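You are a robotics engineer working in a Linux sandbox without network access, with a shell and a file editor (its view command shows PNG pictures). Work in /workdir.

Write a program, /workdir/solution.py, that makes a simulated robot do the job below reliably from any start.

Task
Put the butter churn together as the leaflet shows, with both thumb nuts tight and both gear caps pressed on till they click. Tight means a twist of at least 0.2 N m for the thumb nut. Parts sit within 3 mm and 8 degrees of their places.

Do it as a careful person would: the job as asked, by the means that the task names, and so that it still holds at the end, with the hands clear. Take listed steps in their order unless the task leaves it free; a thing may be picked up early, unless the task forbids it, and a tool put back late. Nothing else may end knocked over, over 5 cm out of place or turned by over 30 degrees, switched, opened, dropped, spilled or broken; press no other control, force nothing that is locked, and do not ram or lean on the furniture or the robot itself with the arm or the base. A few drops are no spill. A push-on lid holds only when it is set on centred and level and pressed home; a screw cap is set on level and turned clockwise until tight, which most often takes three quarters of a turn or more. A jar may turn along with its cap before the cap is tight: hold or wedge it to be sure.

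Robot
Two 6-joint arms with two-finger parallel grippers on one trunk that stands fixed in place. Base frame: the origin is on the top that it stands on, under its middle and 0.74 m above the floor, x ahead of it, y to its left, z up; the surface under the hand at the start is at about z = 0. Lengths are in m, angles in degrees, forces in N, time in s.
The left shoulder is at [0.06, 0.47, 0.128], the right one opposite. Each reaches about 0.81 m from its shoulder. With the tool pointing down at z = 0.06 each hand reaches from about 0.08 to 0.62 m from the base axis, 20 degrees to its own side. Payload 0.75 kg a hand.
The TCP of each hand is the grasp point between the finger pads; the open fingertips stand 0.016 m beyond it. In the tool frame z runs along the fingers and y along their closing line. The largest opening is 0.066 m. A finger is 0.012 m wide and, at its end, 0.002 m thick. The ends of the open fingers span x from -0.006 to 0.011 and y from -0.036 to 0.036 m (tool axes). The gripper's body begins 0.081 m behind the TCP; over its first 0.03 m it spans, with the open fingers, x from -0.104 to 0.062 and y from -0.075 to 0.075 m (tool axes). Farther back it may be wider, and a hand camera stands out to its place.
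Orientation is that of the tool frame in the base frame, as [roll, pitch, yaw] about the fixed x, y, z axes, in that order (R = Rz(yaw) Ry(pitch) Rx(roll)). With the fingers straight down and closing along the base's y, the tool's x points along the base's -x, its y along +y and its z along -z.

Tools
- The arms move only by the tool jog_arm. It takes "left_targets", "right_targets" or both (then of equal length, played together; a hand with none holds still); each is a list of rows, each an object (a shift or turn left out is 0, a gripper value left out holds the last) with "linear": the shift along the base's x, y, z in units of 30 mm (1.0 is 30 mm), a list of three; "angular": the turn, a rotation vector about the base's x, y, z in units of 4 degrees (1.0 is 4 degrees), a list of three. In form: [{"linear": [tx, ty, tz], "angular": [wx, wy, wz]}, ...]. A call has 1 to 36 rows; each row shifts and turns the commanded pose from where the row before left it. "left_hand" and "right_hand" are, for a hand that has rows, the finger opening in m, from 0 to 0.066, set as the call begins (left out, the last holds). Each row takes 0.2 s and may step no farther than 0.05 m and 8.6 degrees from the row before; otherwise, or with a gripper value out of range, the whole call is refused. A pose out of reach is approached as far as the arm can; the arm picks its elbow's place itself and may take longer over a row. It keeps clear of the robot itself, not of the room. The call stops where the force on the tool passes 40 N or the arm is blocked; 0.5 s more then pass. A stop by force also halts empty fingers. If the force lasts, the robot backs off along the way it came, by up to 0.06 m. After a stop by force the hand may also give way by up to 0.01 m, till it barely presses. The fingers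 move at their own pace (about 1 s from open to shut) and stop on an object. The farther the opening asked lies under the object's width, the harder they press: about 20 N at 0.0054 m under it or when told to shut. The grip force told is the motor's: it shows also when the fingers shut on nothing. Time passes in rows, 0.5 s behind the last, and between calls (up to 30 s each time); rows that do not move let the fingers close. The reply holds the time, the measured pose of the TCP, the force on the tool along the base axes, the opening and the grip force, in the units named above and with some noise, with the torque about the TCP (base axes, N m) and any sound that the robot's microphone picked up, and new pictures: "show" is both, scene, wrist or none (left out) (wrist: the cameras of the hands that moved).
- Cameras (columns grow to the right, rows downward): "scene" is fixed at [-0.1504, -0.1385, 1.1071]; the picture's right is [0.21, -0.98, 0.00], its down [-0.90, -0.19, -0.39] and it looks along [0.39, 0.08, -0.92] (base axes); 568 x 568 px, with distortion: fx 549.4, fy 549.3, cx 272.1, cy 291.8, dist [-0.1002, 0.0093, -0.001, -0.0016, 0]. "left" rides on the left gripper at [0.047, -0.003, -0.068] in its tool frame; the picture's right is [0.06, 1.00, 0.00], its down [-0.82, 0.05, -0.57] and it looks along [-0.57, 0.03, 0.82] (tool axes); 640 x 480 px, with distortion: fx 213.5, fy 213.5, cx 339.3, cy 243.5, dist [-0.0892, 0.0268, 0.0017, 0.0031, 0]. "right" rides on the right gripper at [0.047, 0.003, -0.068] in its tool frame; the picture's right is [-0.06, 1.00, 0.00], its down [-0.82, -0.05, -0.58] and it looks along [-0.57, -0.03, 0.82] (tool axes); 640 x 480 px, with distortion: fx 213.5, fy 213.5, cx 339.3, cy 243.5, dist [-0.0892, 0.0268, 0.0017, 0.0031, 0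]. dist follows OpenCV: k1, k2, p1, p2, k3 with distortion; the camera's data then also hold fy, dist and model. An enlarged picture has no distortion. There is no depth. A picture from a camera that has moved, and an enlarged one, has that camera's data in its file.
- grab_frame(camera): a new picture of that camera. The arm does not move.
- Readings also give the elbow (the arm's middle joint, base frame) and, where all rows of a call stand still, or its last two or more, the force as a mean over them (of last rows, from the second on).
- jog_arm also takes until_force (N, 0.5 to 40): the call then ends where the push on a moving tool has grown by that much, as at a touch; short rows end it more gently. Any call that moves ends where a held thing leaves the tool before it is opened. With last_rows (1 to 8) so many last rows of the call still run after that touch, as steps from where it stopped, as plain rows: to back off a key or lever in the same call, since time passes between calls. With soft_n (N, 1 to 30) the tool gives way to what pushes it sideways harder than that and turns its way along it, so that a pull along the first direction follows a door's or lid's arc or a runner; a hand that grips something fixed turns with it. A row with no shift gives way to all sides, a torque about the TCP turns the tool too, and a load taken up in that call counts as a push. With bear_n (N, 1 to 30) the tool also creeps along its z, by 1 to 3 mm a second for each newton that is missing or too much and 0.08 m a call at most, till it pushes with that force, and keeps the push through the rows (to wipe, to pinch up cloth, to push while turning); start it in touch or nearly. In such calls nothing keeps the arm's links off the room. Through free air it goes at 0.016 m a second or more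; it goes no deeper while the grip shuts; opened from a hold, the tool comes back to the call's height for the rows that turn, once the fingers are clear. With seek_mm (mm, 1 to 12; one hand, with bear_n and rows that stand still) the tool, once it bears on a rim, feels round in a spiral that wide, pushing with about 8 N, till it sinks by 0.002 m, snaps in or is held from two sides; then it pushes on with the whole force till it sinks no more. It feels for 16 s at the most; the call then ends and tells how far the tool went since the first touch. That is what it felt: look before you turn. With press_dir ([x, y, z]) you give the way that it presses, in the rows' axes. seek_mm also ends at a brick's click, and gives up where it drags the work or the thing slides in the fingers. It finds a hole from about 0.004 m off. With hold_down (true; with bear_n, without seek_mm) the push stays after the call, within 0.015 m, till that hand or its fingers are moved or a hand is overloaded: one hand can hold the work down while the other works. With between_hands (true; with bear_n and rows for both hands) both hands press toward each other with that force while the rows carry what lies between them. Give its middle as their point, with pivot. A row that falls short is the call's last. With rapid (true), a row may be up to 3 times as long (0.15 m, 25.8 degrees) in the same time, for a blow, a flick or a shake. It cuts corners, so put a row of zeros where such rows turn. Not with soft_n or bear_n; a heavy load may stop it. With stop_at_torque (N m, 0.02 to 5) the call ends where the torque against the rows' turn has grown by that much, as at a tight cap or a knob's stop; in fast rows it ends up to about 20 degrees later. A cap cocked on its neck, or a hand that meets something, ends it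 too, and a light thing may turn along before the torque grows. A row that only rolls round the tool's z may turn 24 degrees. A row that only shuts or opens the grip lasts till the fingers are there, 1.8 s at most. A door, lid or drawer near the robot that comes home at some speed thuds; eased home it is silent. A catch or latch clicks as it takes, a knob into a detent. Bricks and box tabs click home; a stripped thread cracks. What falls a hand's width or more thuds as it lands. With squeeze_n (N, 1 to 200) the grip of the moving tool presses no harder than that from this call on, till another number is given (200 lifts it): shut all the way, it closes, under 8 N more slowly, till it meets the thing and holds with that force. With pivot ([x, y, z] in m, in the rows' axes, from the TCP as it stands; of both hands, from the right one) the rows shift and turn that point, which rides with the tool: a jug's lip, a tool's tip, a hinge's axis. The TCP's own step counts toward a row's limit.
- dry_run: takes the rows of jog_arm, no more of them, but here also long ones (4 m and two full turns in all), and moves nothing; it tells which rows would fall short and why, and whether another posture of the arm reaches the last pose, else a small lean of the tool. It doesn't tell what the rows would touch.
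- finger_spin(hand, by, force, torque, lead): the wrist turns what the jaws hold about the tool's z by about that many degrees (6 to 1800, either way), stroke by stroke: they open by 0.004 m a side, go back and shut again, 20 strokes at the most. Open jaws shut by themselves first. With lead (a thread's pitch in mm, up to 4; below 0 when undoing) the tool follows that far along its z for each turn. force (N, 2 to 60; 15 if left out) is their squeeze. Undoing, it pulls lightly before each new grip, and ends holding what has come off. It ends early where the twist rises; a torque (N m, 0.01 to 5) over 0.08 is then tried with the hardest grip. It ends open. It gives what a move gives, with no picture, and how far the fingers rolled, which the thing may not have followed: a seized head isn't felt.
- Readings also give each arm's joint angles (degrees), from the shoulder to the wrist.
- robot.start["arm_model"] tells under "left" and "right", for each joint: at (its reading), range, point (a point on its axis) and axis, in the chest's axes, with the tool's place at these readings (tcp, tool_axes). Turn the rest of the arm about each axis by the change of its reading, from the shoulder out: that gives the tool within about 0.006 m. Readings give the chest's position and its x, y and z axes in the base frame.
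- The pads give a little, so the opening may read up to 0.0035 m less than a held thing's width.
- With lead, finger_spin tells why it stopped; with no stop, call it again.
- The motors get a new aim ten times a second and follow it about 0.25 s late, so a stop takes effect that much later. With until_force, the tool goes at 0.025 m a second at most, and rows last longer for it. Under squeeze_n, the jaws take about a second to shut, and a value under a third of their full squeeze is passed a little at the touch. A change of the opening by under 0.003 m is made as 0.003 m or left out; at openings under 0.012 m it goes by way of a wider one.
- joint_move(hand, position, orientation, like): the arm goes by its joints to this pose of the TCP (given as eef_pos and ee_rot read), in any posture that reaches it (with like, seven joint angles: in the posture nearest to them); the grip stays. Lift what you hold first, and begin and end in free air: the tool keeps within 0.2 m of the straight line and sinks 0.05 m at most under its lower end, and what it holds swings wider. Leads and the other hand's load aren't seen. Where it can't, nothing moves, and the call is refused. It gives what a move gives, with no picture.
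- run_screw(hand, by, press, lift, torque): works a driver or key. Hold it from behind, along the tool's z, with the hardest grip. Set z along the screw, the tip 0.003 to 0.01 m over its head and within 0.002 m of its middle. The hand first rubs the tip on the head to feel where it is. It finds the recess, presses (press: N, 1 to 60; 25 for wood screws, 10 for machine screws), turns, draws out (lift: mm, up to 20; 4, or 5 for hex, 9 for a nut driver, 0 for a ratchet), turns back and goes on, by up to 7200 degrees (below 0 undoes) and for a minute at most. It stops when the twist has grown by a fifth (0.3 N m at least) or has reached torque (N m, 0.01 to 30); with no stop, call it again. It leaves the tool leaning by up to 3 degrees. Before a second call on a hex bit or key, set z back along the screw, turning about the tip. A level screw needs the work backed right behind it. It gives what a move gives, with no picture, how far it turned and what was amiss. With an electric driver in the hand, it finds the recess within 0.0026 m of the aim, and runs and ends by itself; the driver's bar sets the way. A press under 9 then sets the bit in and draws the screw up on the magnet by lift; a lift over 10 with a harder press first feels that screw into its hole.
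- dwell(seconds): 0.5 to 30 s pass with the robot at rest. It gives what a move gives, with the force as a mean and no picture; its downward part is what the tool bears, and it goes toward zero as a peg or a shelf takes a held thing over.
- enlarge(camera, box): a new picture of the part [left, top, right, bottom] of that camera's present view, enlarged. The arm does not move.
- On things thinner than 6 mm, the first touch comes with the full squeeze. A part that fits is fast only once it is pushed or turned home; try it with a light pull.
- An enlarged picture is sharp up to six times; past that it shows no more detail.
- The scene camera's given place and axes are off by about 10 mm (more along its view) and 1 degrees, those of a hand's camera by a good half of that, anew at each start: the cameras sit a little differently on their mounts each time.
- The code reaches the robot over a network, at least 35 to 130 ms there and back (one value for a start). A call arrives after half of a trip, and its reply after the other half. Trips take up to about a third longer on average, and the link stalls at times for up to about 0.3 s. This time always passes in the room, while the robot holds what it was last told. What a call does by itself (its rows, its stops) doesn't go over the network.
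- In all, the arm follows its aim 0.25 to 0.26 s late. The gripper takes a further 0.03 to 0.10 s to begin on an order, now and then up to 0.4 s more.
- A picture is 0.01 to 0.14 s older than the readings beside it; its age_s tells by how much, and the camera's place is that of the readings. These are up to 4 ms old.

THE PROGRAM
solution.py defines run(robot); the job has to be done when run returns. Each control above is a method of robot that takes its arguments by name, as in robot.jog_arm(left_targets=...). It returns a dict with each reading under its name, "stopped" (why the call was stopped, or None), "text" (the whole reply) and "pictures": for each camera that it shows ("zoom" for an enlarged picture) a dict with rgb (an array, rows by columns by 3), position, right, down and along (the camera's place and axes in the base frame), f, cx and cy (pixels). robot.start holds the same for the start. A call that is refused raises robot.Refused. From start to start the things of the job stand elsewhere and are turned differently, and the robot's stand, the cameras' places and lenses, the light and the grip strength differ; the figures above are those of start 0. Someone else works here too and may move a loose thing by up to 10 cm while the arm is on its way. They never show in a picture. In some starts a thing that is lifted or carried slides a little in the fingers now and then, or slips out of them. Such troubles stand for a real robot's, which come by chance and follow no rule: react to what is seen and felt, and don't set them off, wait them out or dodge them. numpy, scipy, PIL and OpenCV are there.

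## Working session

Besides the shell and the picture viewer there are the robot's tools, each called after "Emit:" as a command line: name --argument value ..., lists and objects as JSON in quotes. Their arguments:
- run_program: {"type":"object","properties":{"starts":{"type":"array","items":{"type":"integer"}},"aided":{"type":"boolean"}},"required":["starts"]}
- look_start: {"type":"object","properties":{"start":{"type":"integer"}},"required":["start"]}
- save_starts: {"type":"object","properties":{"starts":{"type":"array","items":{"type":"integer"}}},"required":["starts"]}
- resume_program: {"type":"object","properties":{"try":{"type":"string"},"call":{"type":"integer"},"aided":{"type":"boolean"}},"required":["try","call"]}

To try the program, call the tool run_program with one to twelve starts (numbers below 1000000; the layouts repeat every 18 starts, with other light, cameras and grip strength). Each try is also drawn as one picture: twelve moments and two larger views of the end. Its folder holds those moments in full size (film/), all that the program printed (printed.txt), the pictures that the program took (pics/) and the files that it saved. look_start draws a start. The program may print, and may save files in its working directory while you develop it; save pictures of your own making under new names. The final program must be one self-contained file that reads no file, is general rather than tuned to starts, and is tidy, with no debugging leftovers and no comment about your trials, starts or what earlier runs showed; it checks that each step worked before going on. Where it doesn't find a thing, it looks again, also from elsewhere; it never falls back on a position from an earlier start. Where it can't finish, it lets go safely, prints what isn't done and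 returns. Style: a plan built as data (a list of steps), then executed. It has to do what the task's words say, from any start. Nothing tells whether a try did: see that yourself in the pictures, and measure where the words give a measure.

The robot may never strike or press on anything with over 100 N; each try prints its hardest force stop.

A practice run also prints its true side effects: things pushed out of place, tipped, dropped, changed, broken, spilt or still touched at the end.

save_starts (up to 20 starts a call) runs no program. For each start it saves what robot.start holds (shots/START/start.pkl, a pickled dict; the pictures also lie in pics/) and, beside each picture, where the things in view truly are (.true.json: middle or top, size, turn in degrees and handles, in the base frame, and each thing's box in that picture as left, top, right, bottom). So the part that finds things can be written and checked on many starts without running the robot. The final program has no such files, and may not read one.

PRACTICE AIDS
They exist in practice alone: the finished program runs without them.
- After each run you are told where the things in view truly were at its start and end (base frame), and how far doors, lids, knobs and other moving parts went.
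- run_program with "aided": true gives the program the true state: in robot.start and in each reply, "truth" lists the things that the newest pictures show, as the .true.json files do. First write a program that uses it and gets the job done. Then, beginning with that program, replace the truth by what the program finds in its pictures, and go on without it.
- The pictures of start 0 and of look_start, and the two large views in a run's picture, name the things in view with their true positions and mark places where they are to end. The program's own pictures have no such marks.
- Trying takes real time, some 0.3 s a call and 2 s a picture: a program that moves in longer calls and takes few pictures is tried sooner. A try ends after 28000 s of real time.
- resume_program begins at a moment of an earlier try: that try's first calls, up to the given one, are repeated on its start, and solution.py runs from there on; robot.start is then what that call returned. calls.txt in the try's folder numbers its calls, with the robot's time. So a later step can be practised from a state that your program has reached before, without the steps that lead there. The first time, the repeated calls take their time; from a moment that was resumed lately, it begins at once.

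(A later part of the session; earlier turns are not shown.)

```bash
cd /workdir && wc -l src/*.py && grep -n '.\{121,\}' src/*.py | wc -l && diff -rq src /tmp/src_pre_tidy; cat tools/build.py; cat src/00_head.py src/10_shape.py src/20_view.py
```

```text
   111 src/00_head.py
   184 src/10_shape.py
   211 src/20_view.py
   172 src/30_parts.py
   277 src/40_arm.py
   110 src/50_calibrate.py
   153 src/60_scene.py
   207 src/70_measure.py
   215 src/72_search.py
   164 src/75_ways.py
   176 src/80_hands.py
   257 src/85_steps.py
    87 src/90_job.py
  2324 total
61
import sys,glob
parts=[open(f).read() for f in sorted(glob.glob('/workdir/src/*.py'))]
for f in sys.argv[1:]: parts.append('\n\n'+open(f).read())
open('/workdir/solution.py','w').write(''.join(parts))
compile(''.join(parts),'solution.py','exec'); print('built',sum(p.count('\n') for p in parts),'lines')
"""Assembles the butter churn as its leaflet shows.

Lengths are in mm and poses are 4 x 4 matrices. Every part has an edge model that is fitted to
enlarged pictures of the hand cameras: where it lies, how it sits in the fingers and whether it
has gone home. The job itself is the list PLAN at the end of the file.
"""
from contextlib import suppress
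from copy import copy
from dataclasses import dataclass
from functools import lru_cache, partial
from itertools import combinations, islice, product

import cv2
import numpy as np
from scipy.spatial import ConvexHull
from scipy.spatial.transform import Rotation

cv2.setNumThreads(1)


class Setback(Exception):
    """Something did not go as planned, and the step has to be begun anew."""


class Lost(Setback):
    """A thing is not where it was thought to be, so the table has to be searched again."""


class Doubt(Setback):
    """A fastening looks right, but the hand has not felt or heard that it holds."""


# ---------------------------------------------------------------- poses

X, Y, Z = np.eye(3)


def unit(v):
    v = np.asarray(v, float)
    return v / np.maximum(np.linalg.norm(v, axis=-1, keepdims=True), 1e-12)


def limited(v, length):
    return unit(v) * min(np.linalg.norm(v), length)


def rotation(vector):
    """The rotation matrix of a rotation vector in radians."""
    return cv2.Rodrigues(np.asarray(vector, float))[0]


def rotation_vector(matrix):
    return Rotation.from_matrix(matrix[:3, :3]).as_rotvec()


def pose(position=(0, 0, 0), axes=None):
    result = np.eye(4)
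    result[:3, 3] = position
    if axes is not None:
        result[:3, :3] = axes[:3, :3]
    return result


def shift(x=0.0, y=0.0, z=0.0):
    return pose((x, y, z))


def turn(axis, degrees):
    return pose(axes=rotation(unit(axis) * np.radians(degrees)))


def inverse(frame):
    return np.linalg.inv(frame)


def apply(frame, points):
    return np.asarray(points, float) @ frame[:3, :3].T + frame[:3, 3]


def moved(frame, step):
    """The frame after a step (shift, rotation vector) in its own axes."""
    return frame @ pose(step[:3], rotation(step[3:]))


def difference(frame, other):
    """The step in the frame's own axes that leads to the other frame."""
    relative = inverse(frame) @ other
    return np.r_[relative[:3, 3], rotation_vector(relative)]


def angle_between(a, b):
    return np.degrees(np.arccos(np.clip(unit(a) @ unit(b), -1, 1)))


def swing(a, b):
    """The smallest turn that takes direction a to direction b."""
    axis = np.cross(a, b)
    return turn(axis if np.linalg.norm(axis) > 1e-9 else X, angle_between(a, b))


def heading(frame):
    return np.degrees(np.arctan2(frame[1, 0] - frame[0, 1], frame[0, 0] + frame[1, 1]))


def wrapped(degrees, period=360.0):
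    return (degrees + period / 2) % period - period / 2


def polar(radius, degrees):
    angle = np.radians(degrees)
    return np.stack(np.broadcast_arrays(radius * np.cos(angle), radius * np.sin(angle)), -1)


# ---------------------------------------------------------------- edge models

class Shape:
    """A rigid thing: sample points on its edges, and the solids that may hide them.

    An edge sample holds the centre of its rounding, its tangent, the normals of its two faces,
    the radius of the rounding and a weight. A sample on a round flank has no face normals; the
    sign of its radius tells which of the two outlines it stands for.
    """

    def __init__(self, spacing):
        self.spacing = spacing
        self.edges = np.zeros((0, 14))
        self.tubes = []
        self.prisms = []

    def _add(self, points, tangents, first, second, radius, weight):
        points, tangents, first, second = np.broadcast_arrays(points, tangents, first, second)
        centres = points - radius * (first + second) / (1 + np.sum(first * second, 1))[:, None]
        rest = np.tile([radius, weight], (len(points), 1))
        if weight > 0:
            self.edges = np.vstack([self.edges, np.hstack([centres, tangents, first, second, rest])])

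    def _stations(self, length, least=1):
        count = max(least, int(round(length / self.spacing)))
        return (np.arange(count)[:, None] + 0.5) / count

    def turned(self, outer, inner=(), at=(0, 0), weight=1.0, solid=True):
        """A body of revolution from the bottom up: rows of radius, height[, rounding[, weight]]."""
        outer, inner = ([tuple(row) + (0.0, 1.0)[len(row) - 2:] for row in rows] for rows in (outer, inner))
        core = inner[::-1] or [(0, outer[-1][1], 0, 0), (0, outer[0][1], 0, 0)]
        profile = np.array(outer + core, float)
        sides = np.roll(profile[:, :2], -1, 0) - profile[:, :2]
        normals = unit(sides[:, ::-1] * [1, -1])
        centre = np.r_[at, 0.0]
        for i, (radius, height, rounding, share) in enumerate(profile):
            around = 360 * self._stations(2 * np.pi * radius, 16)[:, 0]
            out = np.c_[polar(1, around), 0 * around]
            first, second = (out * n[0] + Z * n[1] for n in (normals[i - 1], normals[i]))
            self._add(centre + radius * out + height * Z, np.cross(Z, out), first, second, rounding, share * weight)
        for (r0, z0, *_), (r1, z1, *_) in zip(outer, outer[1:]):
            if z1 - z0 > 2.5 and abs(r1 - r0) < 0.2 * (z1 - z0):
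                along = 0.1 + 0.8 * self._stations(z1 - z0, 2)
                for radius in (r0 + r1) / 2 * np.array([1, -1]):
                    self._add(centre + (z0 + along * (z1 - z0)) * Z, Z, 0 * Z, 0 * Z, radius, weight)
        levels = np.unique(profile[:, 1]) if solid else []
        for z0, z1 in zip(levels, levels[1:]):
            ends = [z0 + 1e-6, z1 - 1e-6]
            outside, bore = (np.interp(ends, *np.array(rows)[:, 1::-1].T) for rows in (outer, core[::-1]))
            self.tubes.append((*at, z0, z1, outside.min(), bore.max()))
        return self

    def prism(self, loops, z0, z1, rounding=0.0, weight=1.0, upright=True, foot=0.5, gap=()):
        """Outlines drawn up from z0 to z1: the outer one counter-clockwise, holes clockwise. A gap
        is a hole without edges of its own."""
        walls = [np.c_[gap, np.roll(gap, -1, 0) - gap]] if len(gap) else []
        for loop in loops:
            start = np.c_[loop, np.zeros(len(loop))]
            sides = np.roll(start, -1, 0) - start
            normals = unit(np.cross(sides, Z))
            walls.append(np.c_[start[:, :2], sides[:, :2]])
            for i, (corner, side, normal) in enumerate(zip(start, sides, normals)):
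                length = np.linalg.norm(side)
                along = corner + side * (0.5 + (self._stations(length) - 0.5) * (1 - 2 * rounding / length))
                self._add(along + z1 * Z, unit(side), normal, Z, rounding, weight)
                self._add(along + z0 * Z, unit(side), normal, -Z, rounding, weight * foot)
                if upright and np.cross(normals[i - 1], normal)[2] > 0.5:
                    heights = z0 + (0.1 + 0.8 * self._stations(z1 - z0)) * (z1 - z0)
                    self._add(corner + heights * Z, Z, normals[i - 1], normal, rounding, weight)
        self.prisms.append((np.vstack(walls), z0, z1, rounding))
        return self

    def wire(self, corners):
        """A line of edges that always shows as an outline."""
        for start, end in zip(np.array(corners[:-1], float), np.array(corners[1:], float)):
            along = 0.05 + 0.9 * self._stations(np.linalg.norm(end - start))
            self._add(start + along * (end - start), unit(end - start), 0 * Z, 0 * Z, 1e-6, 1.0)
        return self

    def joined(self, other, place=np.eye(4), weight=1.0):
        """This shape together with another that stands upright at the given place."""
        both = Shape(self.spacing)
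        edges = other.edges.copy()
        edges[:, :12] = (edges[:, :12].reshape(-1, 3) @ place[:3, :3].T).reshape(-1, 12)
        edges[:, :3] += place[:3, 3]
        edges[:, 13] *= weight
        flat, (dx, dy, dz) = place[:2, :2], place[:3, 3]
        both.edges = np.vstack([self.edges, edges[edges[:, 13] > 0]])
        both.tubes = self.tubes + [(*(flat @ [x, y] + [dx, dy]), z0 + dz, z1 + dz, radius, bore)
                                   for x, y, z0, z1, radius, bore in other.tubes]
        both.prisms = self.prisms + [(np.c_[w[:, :2] @ flat.T + [dx, dy], w[:, 2:] @ flat.T], z0 + dz, z1 + dz, r)
                                     for w, z0, z1, r in other.prisms]
        return both

    def balls(self):
        """Points with radii that stand for the thing when it is an obstacle."""
        slim = self.edges[np.abs(self.edges[:, 12]) < 14]
        _, chosen = np.unique(np.round(slim[:, :3] / 3), axis=0, return_index=True)
        return np.c_[slim[chosen, :3], np.abs(slim[chosen, 12])]

    def hides(self, points, eye):
        """Which of the points lie behind or in a solid, seen from the eye (own frame)."""
        hidden = np.zeros(len(points), bool)
        rays = eye - points
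        climb = np.where(np.abs(rays[:, 2]) < 1e-6, 1e-6, rays[:, 2])

        def within(z0, z1):
            ends = np.clip(np.sort((np.array([[z0], [z1]]) - points[:, 2]) / climb, 0), 0, 1)
            which = np.flatnonzero((ends[1] > ends[0]) & ~hidden)
            first, last = (points[which, :2] + end[which, None] * rays[which, :2] for end in ends)
            return which, first, last - first

        for x, y, z0, z1, radius, bore in self.tubes:
            which, start, run = within(z0, z1)
            start = start - [x, y]
            share = np.clip(-np.sum(start * run, 1) / (np.sum(run * run, 1) + 1e-12), 0, 1)
            nearest = np.linalg.norm(start + share[:, None] * run, axis=1)
            farthest = np.maximum(np.linalg.norm(start, axis=1), np.linalg.norm(start + run, axis=1))
            hidden[which] = (nearest < radius) & (farthest > bore)
        for walls, z0, z1, _ in self.prisms:
            which, start, run = within(z0, z1)
            run = run + 1e-6
            dx, dy = walls[:, 0] - start[:, :1], walls[:, 1] - start[:, 1:]
            across = run[:, :1] * walls[:, 3] - run[:, 1:] * walls[:, 2] + 1e-15
            on_ray = (dx * walls[:, 3] - dy * walls[:, 2]) / across
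            on_wall = (dx * run[:, 1:] - dy * run[:, :1]) / across
            crossing = (on_wall >= 0) & (on_wall < 1) & (on_ray > 0)
            hidden[which] = (crossing & (on_ray < 1)).any(1) | (crossing.sum(1) % 2 == 1)
        return hidden

    def outline(self, eye):
        """The edges that show from the eye: points, tangents, outward normals, weights, and
        whether each is a silhouette."""
        centre, tangent, first, second = (self.edges[:, i:i + 3] for i in (0, 3, 6, 9))
        radius, weight = self.edges[:, 12:].T
        sight = unit(centre - eye)
        side = unit(np.cross(tangent, sight))
        middle = first + second
        flank = ~middle.any(1)
        facing = np.c_[np.sum(first * sight, 1), np.sum(second * sight, 1)] < 0
        contour = flank | (facing[:, 0] != facing[:, 1])
        side *= np.where(flank, np.sign(radius), np.sign(np.sum(side * middle, 1)))[:, None]
        outward = np.where(contour[:, None], side, unit(middle))
        points = centre + np.abs(radius)[:, None] * outward
        weight = weight * np.where(contour, 1.0, np.where(radius > 0.45, 0.15, 0.6))
        shown = np.flatnonzero((flank | facing.any(1)) & (np.abs(np.sum(tangent * sight, 1)) < 0.98))
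        clear = points + outward * np.where(flank, 0.2, 0.2 + 0.45 * radius)[:, None]
        shown = shown[~self.hides(clear[shown], eye)]
        return points[shown], tangent[shown], outward[shown], weight[shown], contour[shown]


def rectangle(length, width):
    return np.array([[1, -1], [1, 1], [-1, 1], [-1, -1]]) * [length / 2, width / 2]


def toothed(count, tooth):
    """The outline of a gear; a half tooth is given from the root up as radius and half width."""
    radius, half = np.array(tooth, float).T
    spread = np.degrees(np.arcsin(half / radius))
    angles = np.arange(count)[:, None] * 360 / count + np.r_[-spread, spread[::-1]]
    return polar(np.r_[radius, radius[::-1]], angles).reshape(-1, 2)


class Hull:
    """The convex solid round some points."""

    def __init__(self, corners):
        self.corners = np.array(list(corners), float)
        self.planes = np.unique(ConvexHull(self.corners).equations.round(6), axis=0)

    def depths(self, points):
        return points @ self.planes[:, :3].T + self.planes[:, 3]

    def distance(self, points):
        return self.depths(points).max(1)

    def hides(self, points, eye):
        here, there = self.depths(points) - 0.4, self.depths(eye) - 0.4
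        crossing = here / (here - there + 1e-12)
        enters = np.where(here > 0, np.where(there > 0, 2, crossing), 0).max(1)
        leaves = np.where(there > 0, np.where(here > 0, -1, crossing), 1).min(1)
        return enters < leaves


# ---------------------------------------------------------------- pictures and fitting

@dataclass(eq=False)
class Image:
    rgb: np.ndarray

    @lru_cache(maxsize=8)
    def blurred(self, sigma):
        return cv2.GaussianBlur(self.rgb.astype(np.float32), (0, 0), sigma)

    @lru_cache(maxsize=3)
    def edge_layers(self, pitch):
        """For eight directions: how clearly the thinned image has an edge across it nearby."""
        image = self.blurred(0.8 * pitch)[::pitch, ::pitch]
        level = np.linalg.norm(image, axis=2) + 40
        du, dv = (cv2.Sobel(image, cv2.CV_32F, *order, scale=0.25) for order in ((1, 0), (0, 1)))
        uu, vv, uv = (np.sum(a * b, 2) / level ** 2 for a, b in ((du, du), (dv, dv), (du, dv)))
        power = uu + vv
        clarity = power / (power + 0.06 ** 2)
        layers = (clarity * ((c * c * uu + 2 * c * s * uv + s * s * vv) / (power + 1e-9)) ** 4
                  for c, s in polar(1, np.arange(8) * 22.5).astype(np.float32))
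        return [cv2.GaussianBlur(layer, (0, 0), 0.8) - 0.5 * cv2.blur(layer, (15, 15)) for layer in layers]


class View:
    """One picture with its lens; `frame` is the camera's pose."""

    def __init__(self, picture, frame=None):
        self.image = Image(picture["rgb"])
        self.height, self.width = picture["rgb"].shape[:2]
        self.focal = np.array([picture["f"], picture.get("fy", picture["f"])])
        self.centre = np.array([picture["cx"], picture["cy"]])
        self.distortion = np.array(picture.get("dist", np.zeros(5)), float)
        axes = np.c_[picture["right"], picture["down"], picture["along"]]
        self.frame = frame if frame is not None else pose(
            np.array(picture["position"]) * 1000, Rotation.from_matrix(axes).as_matrix())
        self.free = np.ones((self.height, self.width), np.uint8)
        self.screens = []

    def cover(self, hulls, frame):
        """Marks what those solids hide."""
        for hull in hulls:
            corners = apply(frame, hull.corners)
            points = (corners[:, None] + np.linspace(0, 1, 12)[:, None, None, None] * (corners - corners[:, None])).reshape(-1, 3)
            pixels = self.project(points[unit(points - self.eye) @ self.frame[:3, 2] > 0.35])
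            outline = cv2.convexHull(np.clip(pixels, -3000, 3000).astype(np.int32))
            cv2.fillConvexPoly(self.free, outline, 0)
            cv2.polylines(self.free, [outline], True, 0, 5)

    @property
    def eye(self):
        return self.frame[:3, 3]

    def shifted(self, way):
        result = copy(self)
        result.frame = pose(way) @ self.frame
        return result

    def project(self, points):
        local = (np.asarray(points, float) - self.eye) @ self.frame[:3, :3]
        x, y = np.moveaxis(local[..., :2] / np.maximum(local[..., 2:], 1e-3), -1, 0)
        if self.distortion.any():
            k1, k2, p1, p2, k3 = self.distortion
            square = np.minimum(x * x + y * y, 8.0)
            gain = 1 + square * (k1 + square * (k2 + square * k3))
            x, y = (x * gain + 2 * p1 * x * y + p2 * (square + 2 * x * x),
                    y * gain + 2 * p2 * x * y + p1 * (square + 2 * y * y))
        return np.stack([x, y], -1) * self.focal + self.centre

    def rays(self, pixels):
        flat = ((np.asarray(pixels, float) - self.centre) / self.focal).reshape(-1, 1, 2)
        if self.distortion.any():
            flat = cv2.undistortPointsIter(flat, np.eye(3), self.distortion, None, None, (3, 30, 1e-7))
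        return unit(np.c_[flat[:, 0], np.ones(len(flat))]) @ self.frame[:3, :3].T

    def on_level(self, pixel, height):
        ray = self.rays(pixel)[0]
        return self.eye + ray * (height - self.eye[2]) / ray[2]

    def shows(self, points):
        pixels = self.project(points).round()
        inside = np.all((pixels > 3) & (pixels < np.array([self.width, self.height]) - 4), -1)
        inside &= unit(points - self.eye) @ self.frame[:3, 2] > 0.4
        columns, rows = (pixels * inside[:, None]).astype(int).T
        return inside & (self.free[rows, columns] > 0)

    def colours(self, pixels, sigma=1.0):
        grid = np.asarray(pixels, np.float32)
        found = cv2.remap(self.image.blurred(sigma), grid.reshape(len(grid), -1, 2), None, cv2.INTER_LINEAR,
                          borderMode=cv2.BORDER_REPLICATE)
        return found.reshape(grid.shape[:-1] + (3,))

    def scale(self, point):
        """Pixels for each mm at that point."""
        ray = unit(point - self.eye)
        return np.linalg.norm(self.project(point + unit(np.cross(ray, self.frame[:3, 1]))) - self.project(point))


class Trace:
    """The model's edges in one view, and the picture's edges that lie beside them."""

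    def __init__(self, view, shape, place, screens=(), limit=500):
        self.view = view
        points, tangents, outward, weight, contour = shape.outline(apply(inverse(place), view.eye))
        world = apply(place, points)
        keep = np.flatnonzero(view.shows(world))
        for screen, frame in (*view.screens, *screens):
            back = inverse(frame)
            keep = keep[~screen.hides(apply(back, world[keep]), apply(back, view.eye))]
        if len(keep) > limit:
            keep = keep[np.linspace(0, len(keep) - 1, limit).astype(int)]
        self.points, self.weight, self.contour = points[keep], weight[keep], contour[keep]
        self.pixels = view.project(world[keep])
        self.along = unit(view.project(apply(place, self.points + 0.1 * tangents[keep])) - self.pixels)
        self.normals = self.along[:, ::-1] * [1, -1]
        out = view.project(apply(place, self.points + 0.1 * outward[keep])) - self.pixels
        self.normals *= np.where(np.sum(out * self.normals, 1) < 0, -1, 1)[:, None]
        self.offsets = self.strength = None

    def search(self, reach):
        """Finds the steps in colour across each edge, up to `reach` pixels to both sides."""
        pitch = max(1, int(reach / 7))
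        stations = np.arange(-int(reach / pitch) - 2, int(reach / pitch) + 3) * pitch
        line = self.pixels[:, None] + stations[:, None] * self.normals[:, None]
        sigma = 0.8 * min(pitch, 3)
        profile = sum(self.view.colours(line + k * pitch * self.along[:, None], sigma) for k in (-1.5, 0, 1.5)) / 3
        slope = np.linalg.norm(profile[:, 2:] - profile[:, :-2], axis=2)
        before, here, after = slope[:, :-2], slope[:, 1:-1], slope[:, 2:]
        peak = (here > before) & (here >= after)
        self.offsets = stations[2:-2] + pitch * peak * (after - before) / (2 * (2 * here - before - after) + 1e-6)
        contrast = here / (np.linalg.norm(profile[:, 2:-2], axis=2) + 40)
        self.strength = peak * contrast ** 2 / (contrast ** 2 + 0.05 ** 2) * (0.75 + 0.25 * np.minimum(contrast / 0.3, 1))
        return self

    def pulls(self, place, width):
        """For each sample: how far the picture's edge lies off it, and how surely."""
        drift = np.sum((self.view.project(apply(place, self.points)) - self.pixels) * self.normals, 1)
        gaps = self.offsets - drift[:, None]
        votes = self.strength * np.exp(-0.5 * (gaps / width) ** 2)
        total = votes.sum(1)
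        return np.sum(votes * gaps, 1) / (total + 1e-9), total / (total + 0.15), votes.max(1)

    def jacobian(self, place):
        base = self.view.project(apply(place, self.points))
        slopes = np.stack([np.sum((self.view.project(apply(place, self.points + 0.01 * axis)) - base)
                                  * self.normals, 1) * 100 for axis in (X, Y, Z)], 1)
        return np.c_[slopes, np.cross(self.points, slopes)]


@dataclass
class Fit:
    place: np.ndarray
    score: float
    count: float
    information: np.ndarray


def firmness(across, along, tilt, spin):
    """The information matrix of a guess that is good to so many mm and degrees (own axes)."""
    return np.diag(np.r_[across, across, along, np.radians([tilt, tilt, spin])] ** -2.0)


def fit(views, shape, place, prior, reaches=(14, 7, 4, 3), screens=(), anchor=None):
    """Moves the shape till its edges lie on those of the pictures."""
    anchor = place if anchor is None else anchor
    score, count, information = 0.0, 0.0, np.zeros((6, 6))
    for reach in reaches:
        traces = [Trace(view, shape, place, screens) for view in views]
        traces = [trace.search(reach) for trace in traces if len(trace.points)]
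        if not traces:
            return Fit(place, 0.0, 0.0, np.zeros((6, 6)))
        slopes = np.vstack([trace.jacobian(place) for trace in traces])
        weight = np.concatenate([trace.weight for trace in traces])
        for width in reach * np.array([0.5, 0.45, 0.4, 0.35, 0.3]):
            gaps, trust, best = np.hstack([trace.pulls(place, width) for trace in traces])
            weighted = slopes.T * weight * trust / (4 * width ** 2)
            information = weighted @ slopes
            step = np.linalg.solve(information + prior, weighted @ gaps + prior @ difference(place, anchor))
            place = moved(place, step)
        count = weight.sum()
        score = weight @ best / count
    return Fit(place, score, count, information)


def slide(view, shape, place, reach, screens=(), keep=1):
    """Tries the shape at all shifts across the line of sight, up to `reach` mm; gives the best
    places, each with its score."""
    trace = Trace(view, shape, place, screens, limit=160)
    if len(trace.points) < 8:
        return []
    middle = apply(place, trace.points.mean(0))
    scale = view.scale(middle)
    pitch = int(np.clip(round(np.ptp(trace.pixels, axis=0).max() / 60), 1, 4))
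    span = int(min(reach * scale, 250) / pitch) + 1
    layers = view.image.edge_layers(pitch)
    total = np.zeros((2 * span + 1, 2 * span + 1), np.float32)
    kinds = np.round(np.arctan2(trace.normals[:, 1], trace.normals[:, 0]) / np.pi * len(layers)).astype(int)
    for (u, v), kind, weight in zip(np.round(trace.pixels / pitch).astype(int), kinds, trace.weight):
        top, left = max(span - v, 0), max(span - u, 0)
        patch = layers[kind % len(layers)][v - span + top:v + span + 1, u - span + left:u + span + 1]
        total[top:top + patch.shape[0], left:left + patch.shape[1]] += weight * patch
    total /= trace.weight.sum()
    rows, columns = np.nonzero(total == cv2.dilate(total, np.ones((7, 7))))
    found = []
    for i in np.argsort(-total[rows, columns])[:keep]:
        ray = view.rays(view.project(middle) + (np.array([columns[i], rows[i]]) - span) * pitch)[0]
        offset = view.eye + ray * np.linalg.norm(middle - view.eye) - middle
        found.append((float(total[rows[i], columns[i]]), pose(offset) @ place))
    return found
```

```bash
cd /workdir && cat src/30_parts.py src/40_arm.py
```

```text
# ---------------------------------------------------------------- the gripper and the things

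FINGER_EDGE = [(15.19, 14.67, -14), (9.15, 1.49, 16), (9.15, -0.08, 16), (-0.85, -0.08, 16), (-11.43, 2.89, -14)]
FINGER = [(16, (-0.85, 9.15), (-0.08, 1.49)), (-14, (-11.43, 15.19), (2.89, 14.67)), (-36, (-20, 20), (5, 25)),
          (-50, (-28, 30), (6, 29)), (-78, (-28, 30), (6, 29))]
GRIPPER_BODY = [Hull([*product((-24, 24), (-77, 77), [-76]), *product((-35, 35), (-77, 77), [-100, -114])]),
                Hull(product((24, 64), (-13, 13), (-100, -68))),
                Hull(product((-118, -35), (-24, 24), (-148, -99))),
                Hull(product((-38, 38), (-38, 38), (-225, -112)))]
PAD, FINGERTIP = np.array([3, 0, 13]), np.array([4.15, 0, 16])
ARM_LINK = Hull(product((-20, 320), (-35, 35), (-35, 35)))


def finger_points(points, opening):
    return [(np.array(points) + Y * opening / 2) * [1, side, 1] for side in (1, -1)]


@lru_cache(maxsize=None)
def fingers(opening):
    levels = [list(product(xs, ys, [z])) for z, xs, ys in FINGER]
    return [Hull(points) for part in (levels[:3], levels[2:]) for points in finger_points(sum(part, []), opening)]


def finger_edges(opening):
    left, right = finger_points(FINGER_EDGE, opening)
    return Shape(1.0).wire(left).wire(right)


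BOARD_HEIGHT = 12.0
BOARD_SIZES = {"dasher board": (260, 240), "lid board": (260, 280)}
BOARDS = {name: Shape(5).prism([rectangle(*size)], 0, BOARD_HEIGHT, 2) for name, size in BOARD_SIZES.items()}
HOLDER, HOLDER_FLOOR = (-85, 75), 16.0
HOLDER_SHAPE = Shape(3).turned([(16, BOARD_HEIGHT), (16, 36)], [(5, HOLDER_FLOOR), (5, 36)], at=HOLDER)

PLATE_SIZE, PLATE_TOP, BEARING_TOP, JAR_TOP, STUD_TOP, POST_SPAN = (200, 140), 17.5, 46.0, 119.2, 144.5, 78.0
LID_LEVEL, LID_THICKNESS, KNOB, AXLE, BOSS_TOP = 121.5, 6.5, (0, -43), (0, 55), 15.3


def stand_shape():
    bearing = Shape(1.5).turned([(12, 24, 0, 0.3), (12, BEARING_TOP, 0.3)], [(4.9, 24), (4.9, BEARING_TOP)])
    post = Shape(2).turned([(9, PLATE_TOP), (9, 22.5), (5.4, 22.5), (5.4, JAR_TOP), (2.8, JAR_TOP), (2.8, STUD_TOP, 0.8)])
    jar = Shape(5).turned([(59.8, PLATE_TOP), (59.8, JAR_TOP)], [(56, 24), (56, JAR_TOP)], solid=False)
    return (Shape(5).prism([rectangle(*PLATE_SIZE)], 0, PLATE_TOP, 2.5).joined(bearing, weight=2).joined(jar, weight=0.4)
            .joined(post, shift(POST_SPAN)).joined(post, shift(-POST_SPAN)))


def shaft_shape():
    return (Shape(1.5).turned([(4, 0, 1.5), (4, 20), (10.5, 20), (10.5, 24)]).prism([rectangle(7.9, 7.9)], 24, 85)
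            .turned([(4, 85), (4, 108.6, 0.5)]).prism([rectangle(5.3, 5.3)], 108.6, 122).turned([(2.2, 122), (2.2, 130, 1.5)]))


def paddle_shape():
    shape = Shape(2.5).prism([polar(12.1, np.arange(24) * 15), rectangle(8.7, 8.7)[::-1]], 0, 22)
    for quarter in range(4):
        shape = shape.joined(Shape(2.5).prism([rectangle(38, 7) + [27, 0]], 0, 22, 1), turn(Z, 90 * quarter))
    return shape


def spacer_shape():
    return Shape(1.5).turned([(11.4, 0, 0, 0), (12, 0.6), (12, 13.4), (11.4, 14, 0, 0.3)], [(6.2, 0), (6.2, 13), (7.2, 14)])


def lid_shape():
    top = LID_THICKNESS
    shape = Shape(3).turned([(63.25, 0), (63.25, top, 0.7)], [(8.5, 0), (8.5, top - 0.8), (9.3, top)])
    for x in (77.5, -77.5):
        ear = Shape(2).turned([(13.25, 0), (13.25, top, 0.5)], [(3.7, 0), (3.7, top - 1), (4.7, top)], at=(x, 0))
        shape = shape.joined(ear.prism([rectangle(14, 22.75) + [x - np.sign(x) * 14, 0]], 0, top - 0.3))
    knob = Shape(2).turned([(10, top), (10, top + 8, 0, 0), (11, top + 8, 0, 0), (11, 29.5, 3)], at=KNOB)
    axle = Shape(1).turned([(8, top), (8, BOSS_TOP), (4.9, BOSS_TOP), (4.9, 28, 1), (2.2, 28), (2.2, 36, 1)], at=AXLE)
    return shape.joined(knob).joined(axle)


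def nut_shape():
    body, face = (polar(np.tile([radius, radius - 0.85], 24), np.arange(48) * 7.5) for radius in (13.6, 13.05))
    return (Shape(1.5).prism([body], 4.2, 13.35, upright=False, weight=0.7, gap=rectangle(10, 10))
            .prism([face], 13.35, 14, upright=False, foot=0, gap=rectangle(10, 10))
            .turned([(8.5, 0, 0.5), (8.5, 4.2, 0, 0), (7.5, 4.2, 0, 0), (7.5, 14, 0, 0)], [(3.45, 0), (3.45, 13), (4.45, 14)]))


def bushing_shape():
    return Shape(1.5).turned([(8, 0, 0.5), (8, 8.5, 0, 0), (12.5, 8.5), (12.5, 15.5), (12, 16, 0, 0.3)],
                             [(4.3, 0), (4.3, 15.3), (5, 16)])


def wheel_shape():
    teeth = toothed(32, [(37.2, 1.97), (40, 1.66), (42.35, 0.65)])
    disc = Shape(2.5).prism([teeth, polar(5.3, -np.arange(24) * 15)], 0, 12, upright=False)
    handle = Shape(2).turned([(5.5, 12), (5.5, 17, 0, 0), (8.5, 20, 2), (9.1, 46, 4)], at=(27.5, 0))
    return handle.joined(disc, turn(Z, 360 / 64))


def gear_shape():
    teeth = toothed(12, [(12.2, 1.93), (15.08, 1.54), (17.27, 0.62)])
    return Shape(1.5).prism([teeth, rectangle(5.94, 5.94)[::-1]], 0, 12, upright=False)


def gear_hole_shape():
    shape = Shape(0.5).prism([rectangle(24, 24), rectangle(5.94, 5.94)[::-1]], 0, 12, upright=False)
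    shape.edges = shape.edges[np.linalg.norm(shape.edges[:, :2], axis=1) < 6]
    return shape


def cap_shape():
    groove = [(8.5, 8.15, 0, 0.6), (8.25, 8.55, 0, 0), (8.5, 8.95, 0, 0.6)]
    bore = [(3.5, 0, 0, 0.5), (2.3, 1), (2.3, 9, 0, 0), (0, 9, 0, 0), (0, 13.9, 0, 0)]
    return Shape(1.0).turned([(8.5, 0, 0.5), *groove, (8.5, 10.85), (5, 13.9)], bore)


@dataclass(eq=False)
class Kind:
    """A kind of part, with its origin under its middle.

    It fits the same after a turn by `period` degrees (0: any turn), its finest pattern repeats after
    `ripple` degrees, and it may be found tipped by up to `tumble` degrees (90: both faces are alike).
    It is pinched at `grip`, where it is `width` wide, from one of the `azimuths`, and it goes on
    its guide by its `holes`.
    """

    name: str
    shape: Shape
    hue: str = "wood"
    period: float = 0
    ripple: float = 0
    tumble: float = 180
    grip: tuple = (0, 0, 7)
    width: float = 0
    azimuths: tuple = tuple(range(0, 360, 15))
    holes: tuple = ((0, 0),)

    def __post_init__(self):
        self.balls = self.shape.balls()
        rims = self.shape.edges[self.shape.edges[:, 6:12].any(1)]
        points, roundings = rims[:, :3], rims[:, 12:13]
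        self.height = np.max(points[:, 2:] + roundings)
        self.radius = np.linalg.norm(points[:, :2], axis=1).max()
        self.middle = self.height / 2 * Z
        self.size = np.hypot(self.radius, self.height / 2)
        directions = unit(list(product((-2, -1, 0, 1, 2), (-2, -1, 0, 1, 2), (-2, 0, 2))))
        farthest = np.argmax(points @ directions.T + roundings, 0)
        self.hull = Hull(points[farthest] + roundings[farthest] * directions)

    def turned(self, axes):
        """The part after that turn about its middle."""
        return pose(self.middle) @ axes @ pose(-self.middle)

    def alike(self, place, reference):
        """Of the places that look the same as that one, the nearest to the reference."""
        if self.tumble == 90 and place[:3, 2] @ reference[:3, 2] < 0:
            place = place @ self.turned(turn(X, 180))
        spin, step = heading(inverse(place) @ reference), self.period or self.ripple
        return place @ turn(Z, step * round(spin / step) if step else spin)


STAND = Kind("stand", stand_shape(), period=180, ripple=180)
STAND.balls = np.vstack([STAND.balls, [(*polar(58.3, angle), z, 2) for angle in range(0, 360, 8) for z in (45, 70, 95)]])
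SHAFT = Kind("shaft", shaft_shape(), period=90, ripple=90, grip=(0, 0, 102), width=8)
PADDLE = Kind("paddle", paddle_shape(), period=90, ripple=90, tumble=90, grip=(0, 0, 17), width=24.2, azimuths=(45, 135, 225, 315))
SPACER = Kind("spacer", spacer_shape(), "blue", tumble=90, width=24)
LID = Kind("lid", lid_shape(), "red", period=360, ripple=360, tumble=20, grip=(*KNOB, 18), width=22,
           azimuths=(240, 255, 270, 285, 300), holes=((POST_SPAN, 0), (-POST_SPAN, 0)))
NUT = Kind("thumb nut", nut_shape(), "brass", ripple=15, grip=(0, 0, 6), width=26.5)
BUSHING = Kind("bushing", bushing_shape(), "white", grip=(0, 0, 13), width=25)
WHEEL = Kind("crank wheel", wheel_shape(), "white", period=360, ripple=11.25, tumble=20, grip=(27.5, 0, 30), width=18,
             azimuths=tuple(range(-90, 105, 15)))
GEAR = Kind("small gear", gear_shape(), "brass", period=90, ripple=30, tumble=90, grip=(0, 0, 6.5), width=33.5,
            azimuths=tuple(range(15, 360, 30)))
CAP = Kind("gear cap", cap_shape(), "green", grip=(0, 0, 6.5), width=17)
GEAR_HOLE = gear_hole_shape()
LOOKALIKES = (NUT, GEAR, BUSHING)


# ---------------------------------------------------------------- arms

ELBOW_ROOM = 566


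class Linkage:
    """An arm's geometry. Its six angles, in degrees, are waist, shoulder and elbow, then roll,
    pitch and spin of the wrist; all are zero when the arm points straight ahead."""

    TOOL = pose(axes=np.array([[0, 0, 1.0], [0, 1, 0], [-1, 0, 0]]))

    def __init__(self, model, chest_height):
        points = np.array(model["point"]) * 1000
        tcp = np.array(model["tcp"]) * 1000
        self.shoulder = points[1] + chest_height * Z
        self.upper, self.fore, self.hand = np.linalg.norm(np.diff([*points[[1, 3, 5]], tcp], axis=0), axis=1)
        start = self.angles(pose(tcp + chest_height * Z, np.array(model["tool_axes"]).T))
        real = [0, 1, 3, 4, 5, 6]
        self.limits = np.array(model["range"])[real]
        self.limits[1:3] += (start - np.array(model["at"])[real])[1:3, None]
        self.limits[4, 1] -= 5

    def frames(self, angles):
        """The frames of upper arm, forearm and tool."""
        upper = pose(self.shoulder) @ turn(Z, angles[0]) @ turn(Y, angles[1])
        fore = upper @ shift(x=self.upper) @ turn(Y, angles[2]) @ turn(X, angles[3])
        wrist = fore @ shift(x=self.fore) @ turn(Y, angles[4]) @ turn(X, angles[5])
        return upper, fore, wrist @ shift(x=self.hand) @ self.TOOL

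    def tool(self, angles):
        return self.frames(angles)[2]

    def angles(self, tool):
        x, y, z = tool[:3, 3] - self.hand * tool[:3, 2] - self.shoulder
        bend = np.arccos(np.clip((x * x + y * y + z * z - self.upper ** 2 - self.fore ** 2)
                                 / (2 * self.upper * self.fore), -1, 1))
        rise = np.arctan2(z, np.hypot(x, y)) + np.arctan2(self.fore * np.sin(bend), self.upper + self.fore * np.cos(bend))
        waist = np.arctan2(y, x)
        rest = (rotation(waist * Z) @ rotation((bend - rise) * Y)).T @ tool[:3, :3] @ self.TOOL[:3, :3].T
        return np.degrees([waist, -rise, bend, np.arctan2(rest[1, 0], -rest[2, 0]),
                           np.arccos(np.clip(rest[0, 0], -1, 1)), np.arctan2(rest[0, 1], rest[0, 2])])

    def slack(self, angles):
        """About how many degrees the arm is from a joint's end, from full stretch, from a straight
        wrist, and from an elbow that sticks out over the table's end."""
        elbow = self.shoulder[1] + self.upper * np.cos(np.radians(angles[1])) * np.sin(np.radians(angles[0]))
        return min(np.min(angles - self.limits[:, 0]), np.min(self.limits[:, 1] - angles),
                   (angles[2] - 20) / 2, angles[4] - 12, 100 - abs(angles[3]), (ELBOW_ROOM - abs(elbow)) / 4)


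class Arm:
    """One arm with its hand camera. Poses are true ones unless they are called readings; `aim` is
    the direction that the fingers are told to have."""

    SAG = 1.35

    def __init__(self, robot, name):
        self.robot, self.name = robot, name
        self.linkage = Linkage(robot.start["arm_model"][name], round(1000 * robot.start["chest position"][2]))
        self.offsets = np.zeros(6)
        self.flange = np.eye(4)
        self.lens = View(robot.start["pictures"][name])
        self.clicks = 0
        self.note(robot.start)
        self.mount = self.told_mount = inverse(self.reading) @ self.lens.frame
        self.mount_score = 0.0
        self.aim = self.unsagged()
        self.jaws = self.opening
        self.load = None

    def note(self, reply):
        position, angles, force = (np.array(reply[f"{self.name}_{key}"]) for key in ("eef_pos", "ee_rot", "wrist_force"))
        self.reading = pose(1000 * position, Rotation.from_euler("xyz", angles, degrees=True).as_matrix())
        self.force = force
        self.opening = 1000 * reply[f"{self.name}_opening"]
        return self.listen(reply)

    def listen(self, reply):
        heard = [line for line in reply["text"].splitlines() if line.startswith("heard")]
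        self.clicks += any("click" in line or "snap" in line for line in heard)
        return reply

    def unsagged(self):
        """The direction that the fingers would have if the joints did not give under the arm's weight."""
        hinge = np.cross(Z, self.reading[:3, 3] - self.linkage.shoulder)
        return apply(turn(hinge, -self.SAG), self.reading[:3, 2])

    def unload(self):
        if self.load:
            self.load.place = self.tool @ self.load.grip
            self.load.grip = self.load = None

    def true(self, reading):
        return self.linkage.tool(self.linkage.angles(reading) + self.offsets) @ self.flange

    def angles(self, tool):
        """The angles that the motors read when the tool truly is at that pose."""
        return self.linkage.angles(tool @ inverse(self.flange)) - self.offsets

    def told(self, tool):
        return self.linkage.tool(self.angles(tool))

    @property
    def tool(self):
        return self.true(self.reading)

    def slack(self, tool):
        return self.linkage.slack(self.angles(tool))

    def reaches(self, tool):
        """Whether the arm can take that pose; close to its own base the robot is asked, with a margin."""
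        slack = self.slack(tool)
        if slack < 2 or self.angles(tool)[2] < 130:
            return slack >= 2
        inward = unit((self.linkage.shoulder - tool[:3, 3]) * [1, 1, 0])
        here, there = self.linkage.angles(self.reading), self.angles(pose(10 * inward - 6 * Z) @ tool)
        stops = [self.linkage.tool(here + share * (there - here)) for share in np.linspace(0, 1, 7)]
        steps = [change(*pair) for pair in zip(stops, stops[1:])]
        return "fall short" not in self.robot.dry_run(**{f"{self.name}_targets": as_rows(steps)})["text"]

    def raised(self, tool, height, inward=0.0):
        """That pose at least so high, and drawn toward the shoulder as asked or as reach demands."""
        home = (self.linkage.shoulder - tool[:3, 3]) * [1, 1, 0]
        inward = min(inward, max(np.linalg.norm(home) - 220, 0))
        for extra in range(0, 200, 10):
            result = pose(max(height - tool[2, 3], 0) * Z + (inward + extra) * unit(home)) @ tool
            if self.slack(result) > min(3, self.slack(tool) - 0.01):
                return result
        return tool

    def sweep(self, first, last):
        """Joint angles from first to last, in steps that a row can take."""
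        shares = np.linspace(0, 1, 7)
        tools = [self.linkage.tool(first + share * (last - first)) for share in shares]
        count = int(6 * max(max(gap(a, b) / 36, twist(a, b) / 7.5) for a, b in zip(tools, tools[1:]))) + 1
        return [first + (last - first) * (i + 1) / count for i in range(count)]

    def play(self, steps, jaws=None, **options):
        """Moves the command by the steps, one for each row: a shift and a rotation vector in base
        axes. Tells whether the rows were ended by the twist that was asked for."""
        if jaws is not None:
            self.jaws = float(np.clip(jaws, 0, 66))
            options[f"{self.name}_hand"] = self.jaws / 1000
        for batch in np.split(np.array(steps), range(36, len(steps), 36)):
            reply = self.note(self.robot.jog_arm(**{f"{self.name}_targets": as_rows(batch)}, **options))
            if reply["stopped"] or "out of reach" in reply["text"]:
                return self.ended_early(reply["stopped"] or "")
            for step in batch:
                self.aim = rotation(step[3:]) @ self.aim
        return False

    def ended_early(self, reason):
        self.aim = self.unsagged()
        twisted, slipped = "the torque grew" in reason, "left the tool" in reason
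        if slipped and self.load:
            self.unload()
            raise Lost(f"a part slipped out of the {self.name} hand")
        if reason and not twisted and not slipped:
            raise Setback(f"the {self.name} arm was stopped: {reason}")
        return twisted

    def follow(self, readings, jaws=None):
        self.play([change(*pair) for pair in zip([self.reading] + readings, readings)], jaws)

    def go(self, goal, stride):
        """Moves straight toward the goal, by as much as the tool is short of it."""
        self.follow(between(self.reading, self.told(goal), stride))

    def nudge(self, way, spin=(0, 0, 0)):
        self.play([np.r_[limited(way, 40), limited(spin, np.radians(5))]])

    def relax(self):
        """Takes back the sideways pull that was needed to overcome the joints' friction."""
        self.nudge(limited(0.5 * self.force * [1, 1, 0], 3.5))

    def settle(self, goal, within):
        """Works the tool through the joints' friction to a goal close by."""
        for _ in range(8):
            if gap(self.tool, goal) > within:
                self.nudge(*np.split(0.8 * change(self.tool, goal), 2))
        self.relax()

    def back_off(self):
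        """Takes a push away, till the tool begins to rise."""
        height = self.reading[2, 3]
        for _ in range(12):
            if self.reading[2, 3] < height + 3:
                self.nudge(10 * Z)

    @property
    def spin(self):
        return self.linkage.angles(self.reading)[5]

    def roll(self, degrees, stride, sinking=0.0, **options):
        """Turns the hand about its own axis, clockwise as seen from the wrist, and lowers it meanwhile."""
        count = int(abs(degrees) / stride) + 1
        return self.play([np.r_[-sinking * Z, self.aim * np.radians(degrees)] / count] * count, **options)

    def hold(self, rows, **options):
        self.play(np.zeros((rows, 6)), **options)

    def grip(self, jaws):
        """Opens or shuts the fingers and waits for them."""
        self.hold(2 + int(abs(jaws - self.opening) / 15), jaws=jaws)

    def picture(self, around=None, radius=0.0):
        """A new picture, if asked enlarged to a ball round that point."""
        if around is None:
            picture = self.listen(self.robot.grab_frame(camera=self.name))["pictures"][self.name]
        else:
            self.lens.frame = self.tool @ self.mount
            half = np.clip(radius * self.lens.scale(around), 40, 230) * np.array([4 / 3, 1])
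            size = np.array([self.lens.width, self.lens.height])
            middle = np.clip(self.lens.project(around), half, size - half)
            box = np.r_[middle - half, middle + half].round().astype(int).tolist()
            picture = self.listen(self.robot.enlarge(camera=self.name, box=box))["pictures"]["zoom"]
        view = View(picture)
        view.arm, view.reading = self, view.frame @ inverse(self.told_mount)
        view.screens = self.screens(self.posed(view).tool)
        return view

    def survey_picture(self):
        """A new picture of the whole view, with the fingers marked on it."""
        view = self.picture()
        view.cover(fingers(round(self.opening)), view.tool)
        view.screens = view.screens[len(fingers(0)):]
        return view

    def screens(self, tool):
        """What rides with the hand and hides things from its camera."""
        load = [(self.load.kind.shape, tool @ self.load.grip)] if self.load else []
        return [(finger, tool) for finger in fingers(round(self.opening))] + load

    def foreseen(self, tool):
        """The camera's view from that pose, without a picture."""
        view = copy(self.lens)
        view.frame, view.screens = tool @ self.mount, self.screens(tool)
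        return view

    def posed(self, view):
        view.tool = self.true(view.reading)
        view.frame = view.tool @ self.mount
        return view


def as_rows(steps):
    return [{"linear": (step[:3] / 30).tolist(), "angular": (np.degrees(step[3:]) / 4).tolist()} for step in np.array(steps)]


def gap(first, second):
    return np.linalg.norm(first[:3, 3] - second[:3, 3])


def twist(first, second):
    """The angle of the turn from one pose to another."""
    return np.degrees(np.linalg.norm(change(first, second)[3:]))


def change(start, end):
    """The shift and the rotation vector, in base axes, from one pose to another."""
    return np.r_[end[:3, 3] - start[:3, 3], rotation_vector(end[:3, :3] @ start[:3, :3].T)]


def between(start, end, stride):
    """Poses along the straight way, the end included."""
    way, spin = np.split(change(start, end), 2)
    count = int(max(gap(start, end) / stride, twist(start, end) / 7)) + 1
    return [pose(start[:3, 3] + share * way, rotation(share * spin) @ start[:3, :3])
            for share in np.arange(1, count + 1) / count]


def upright(position, azimuth=0.0, lean=0.0):
    """A tool pose with the fingers down. The camera looks toward the azimuth; a lean tips the
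    fingers that way too."""
    return pose(position) @ turn(Z, azimuth) @ turn(Y, 180 - lean)
```

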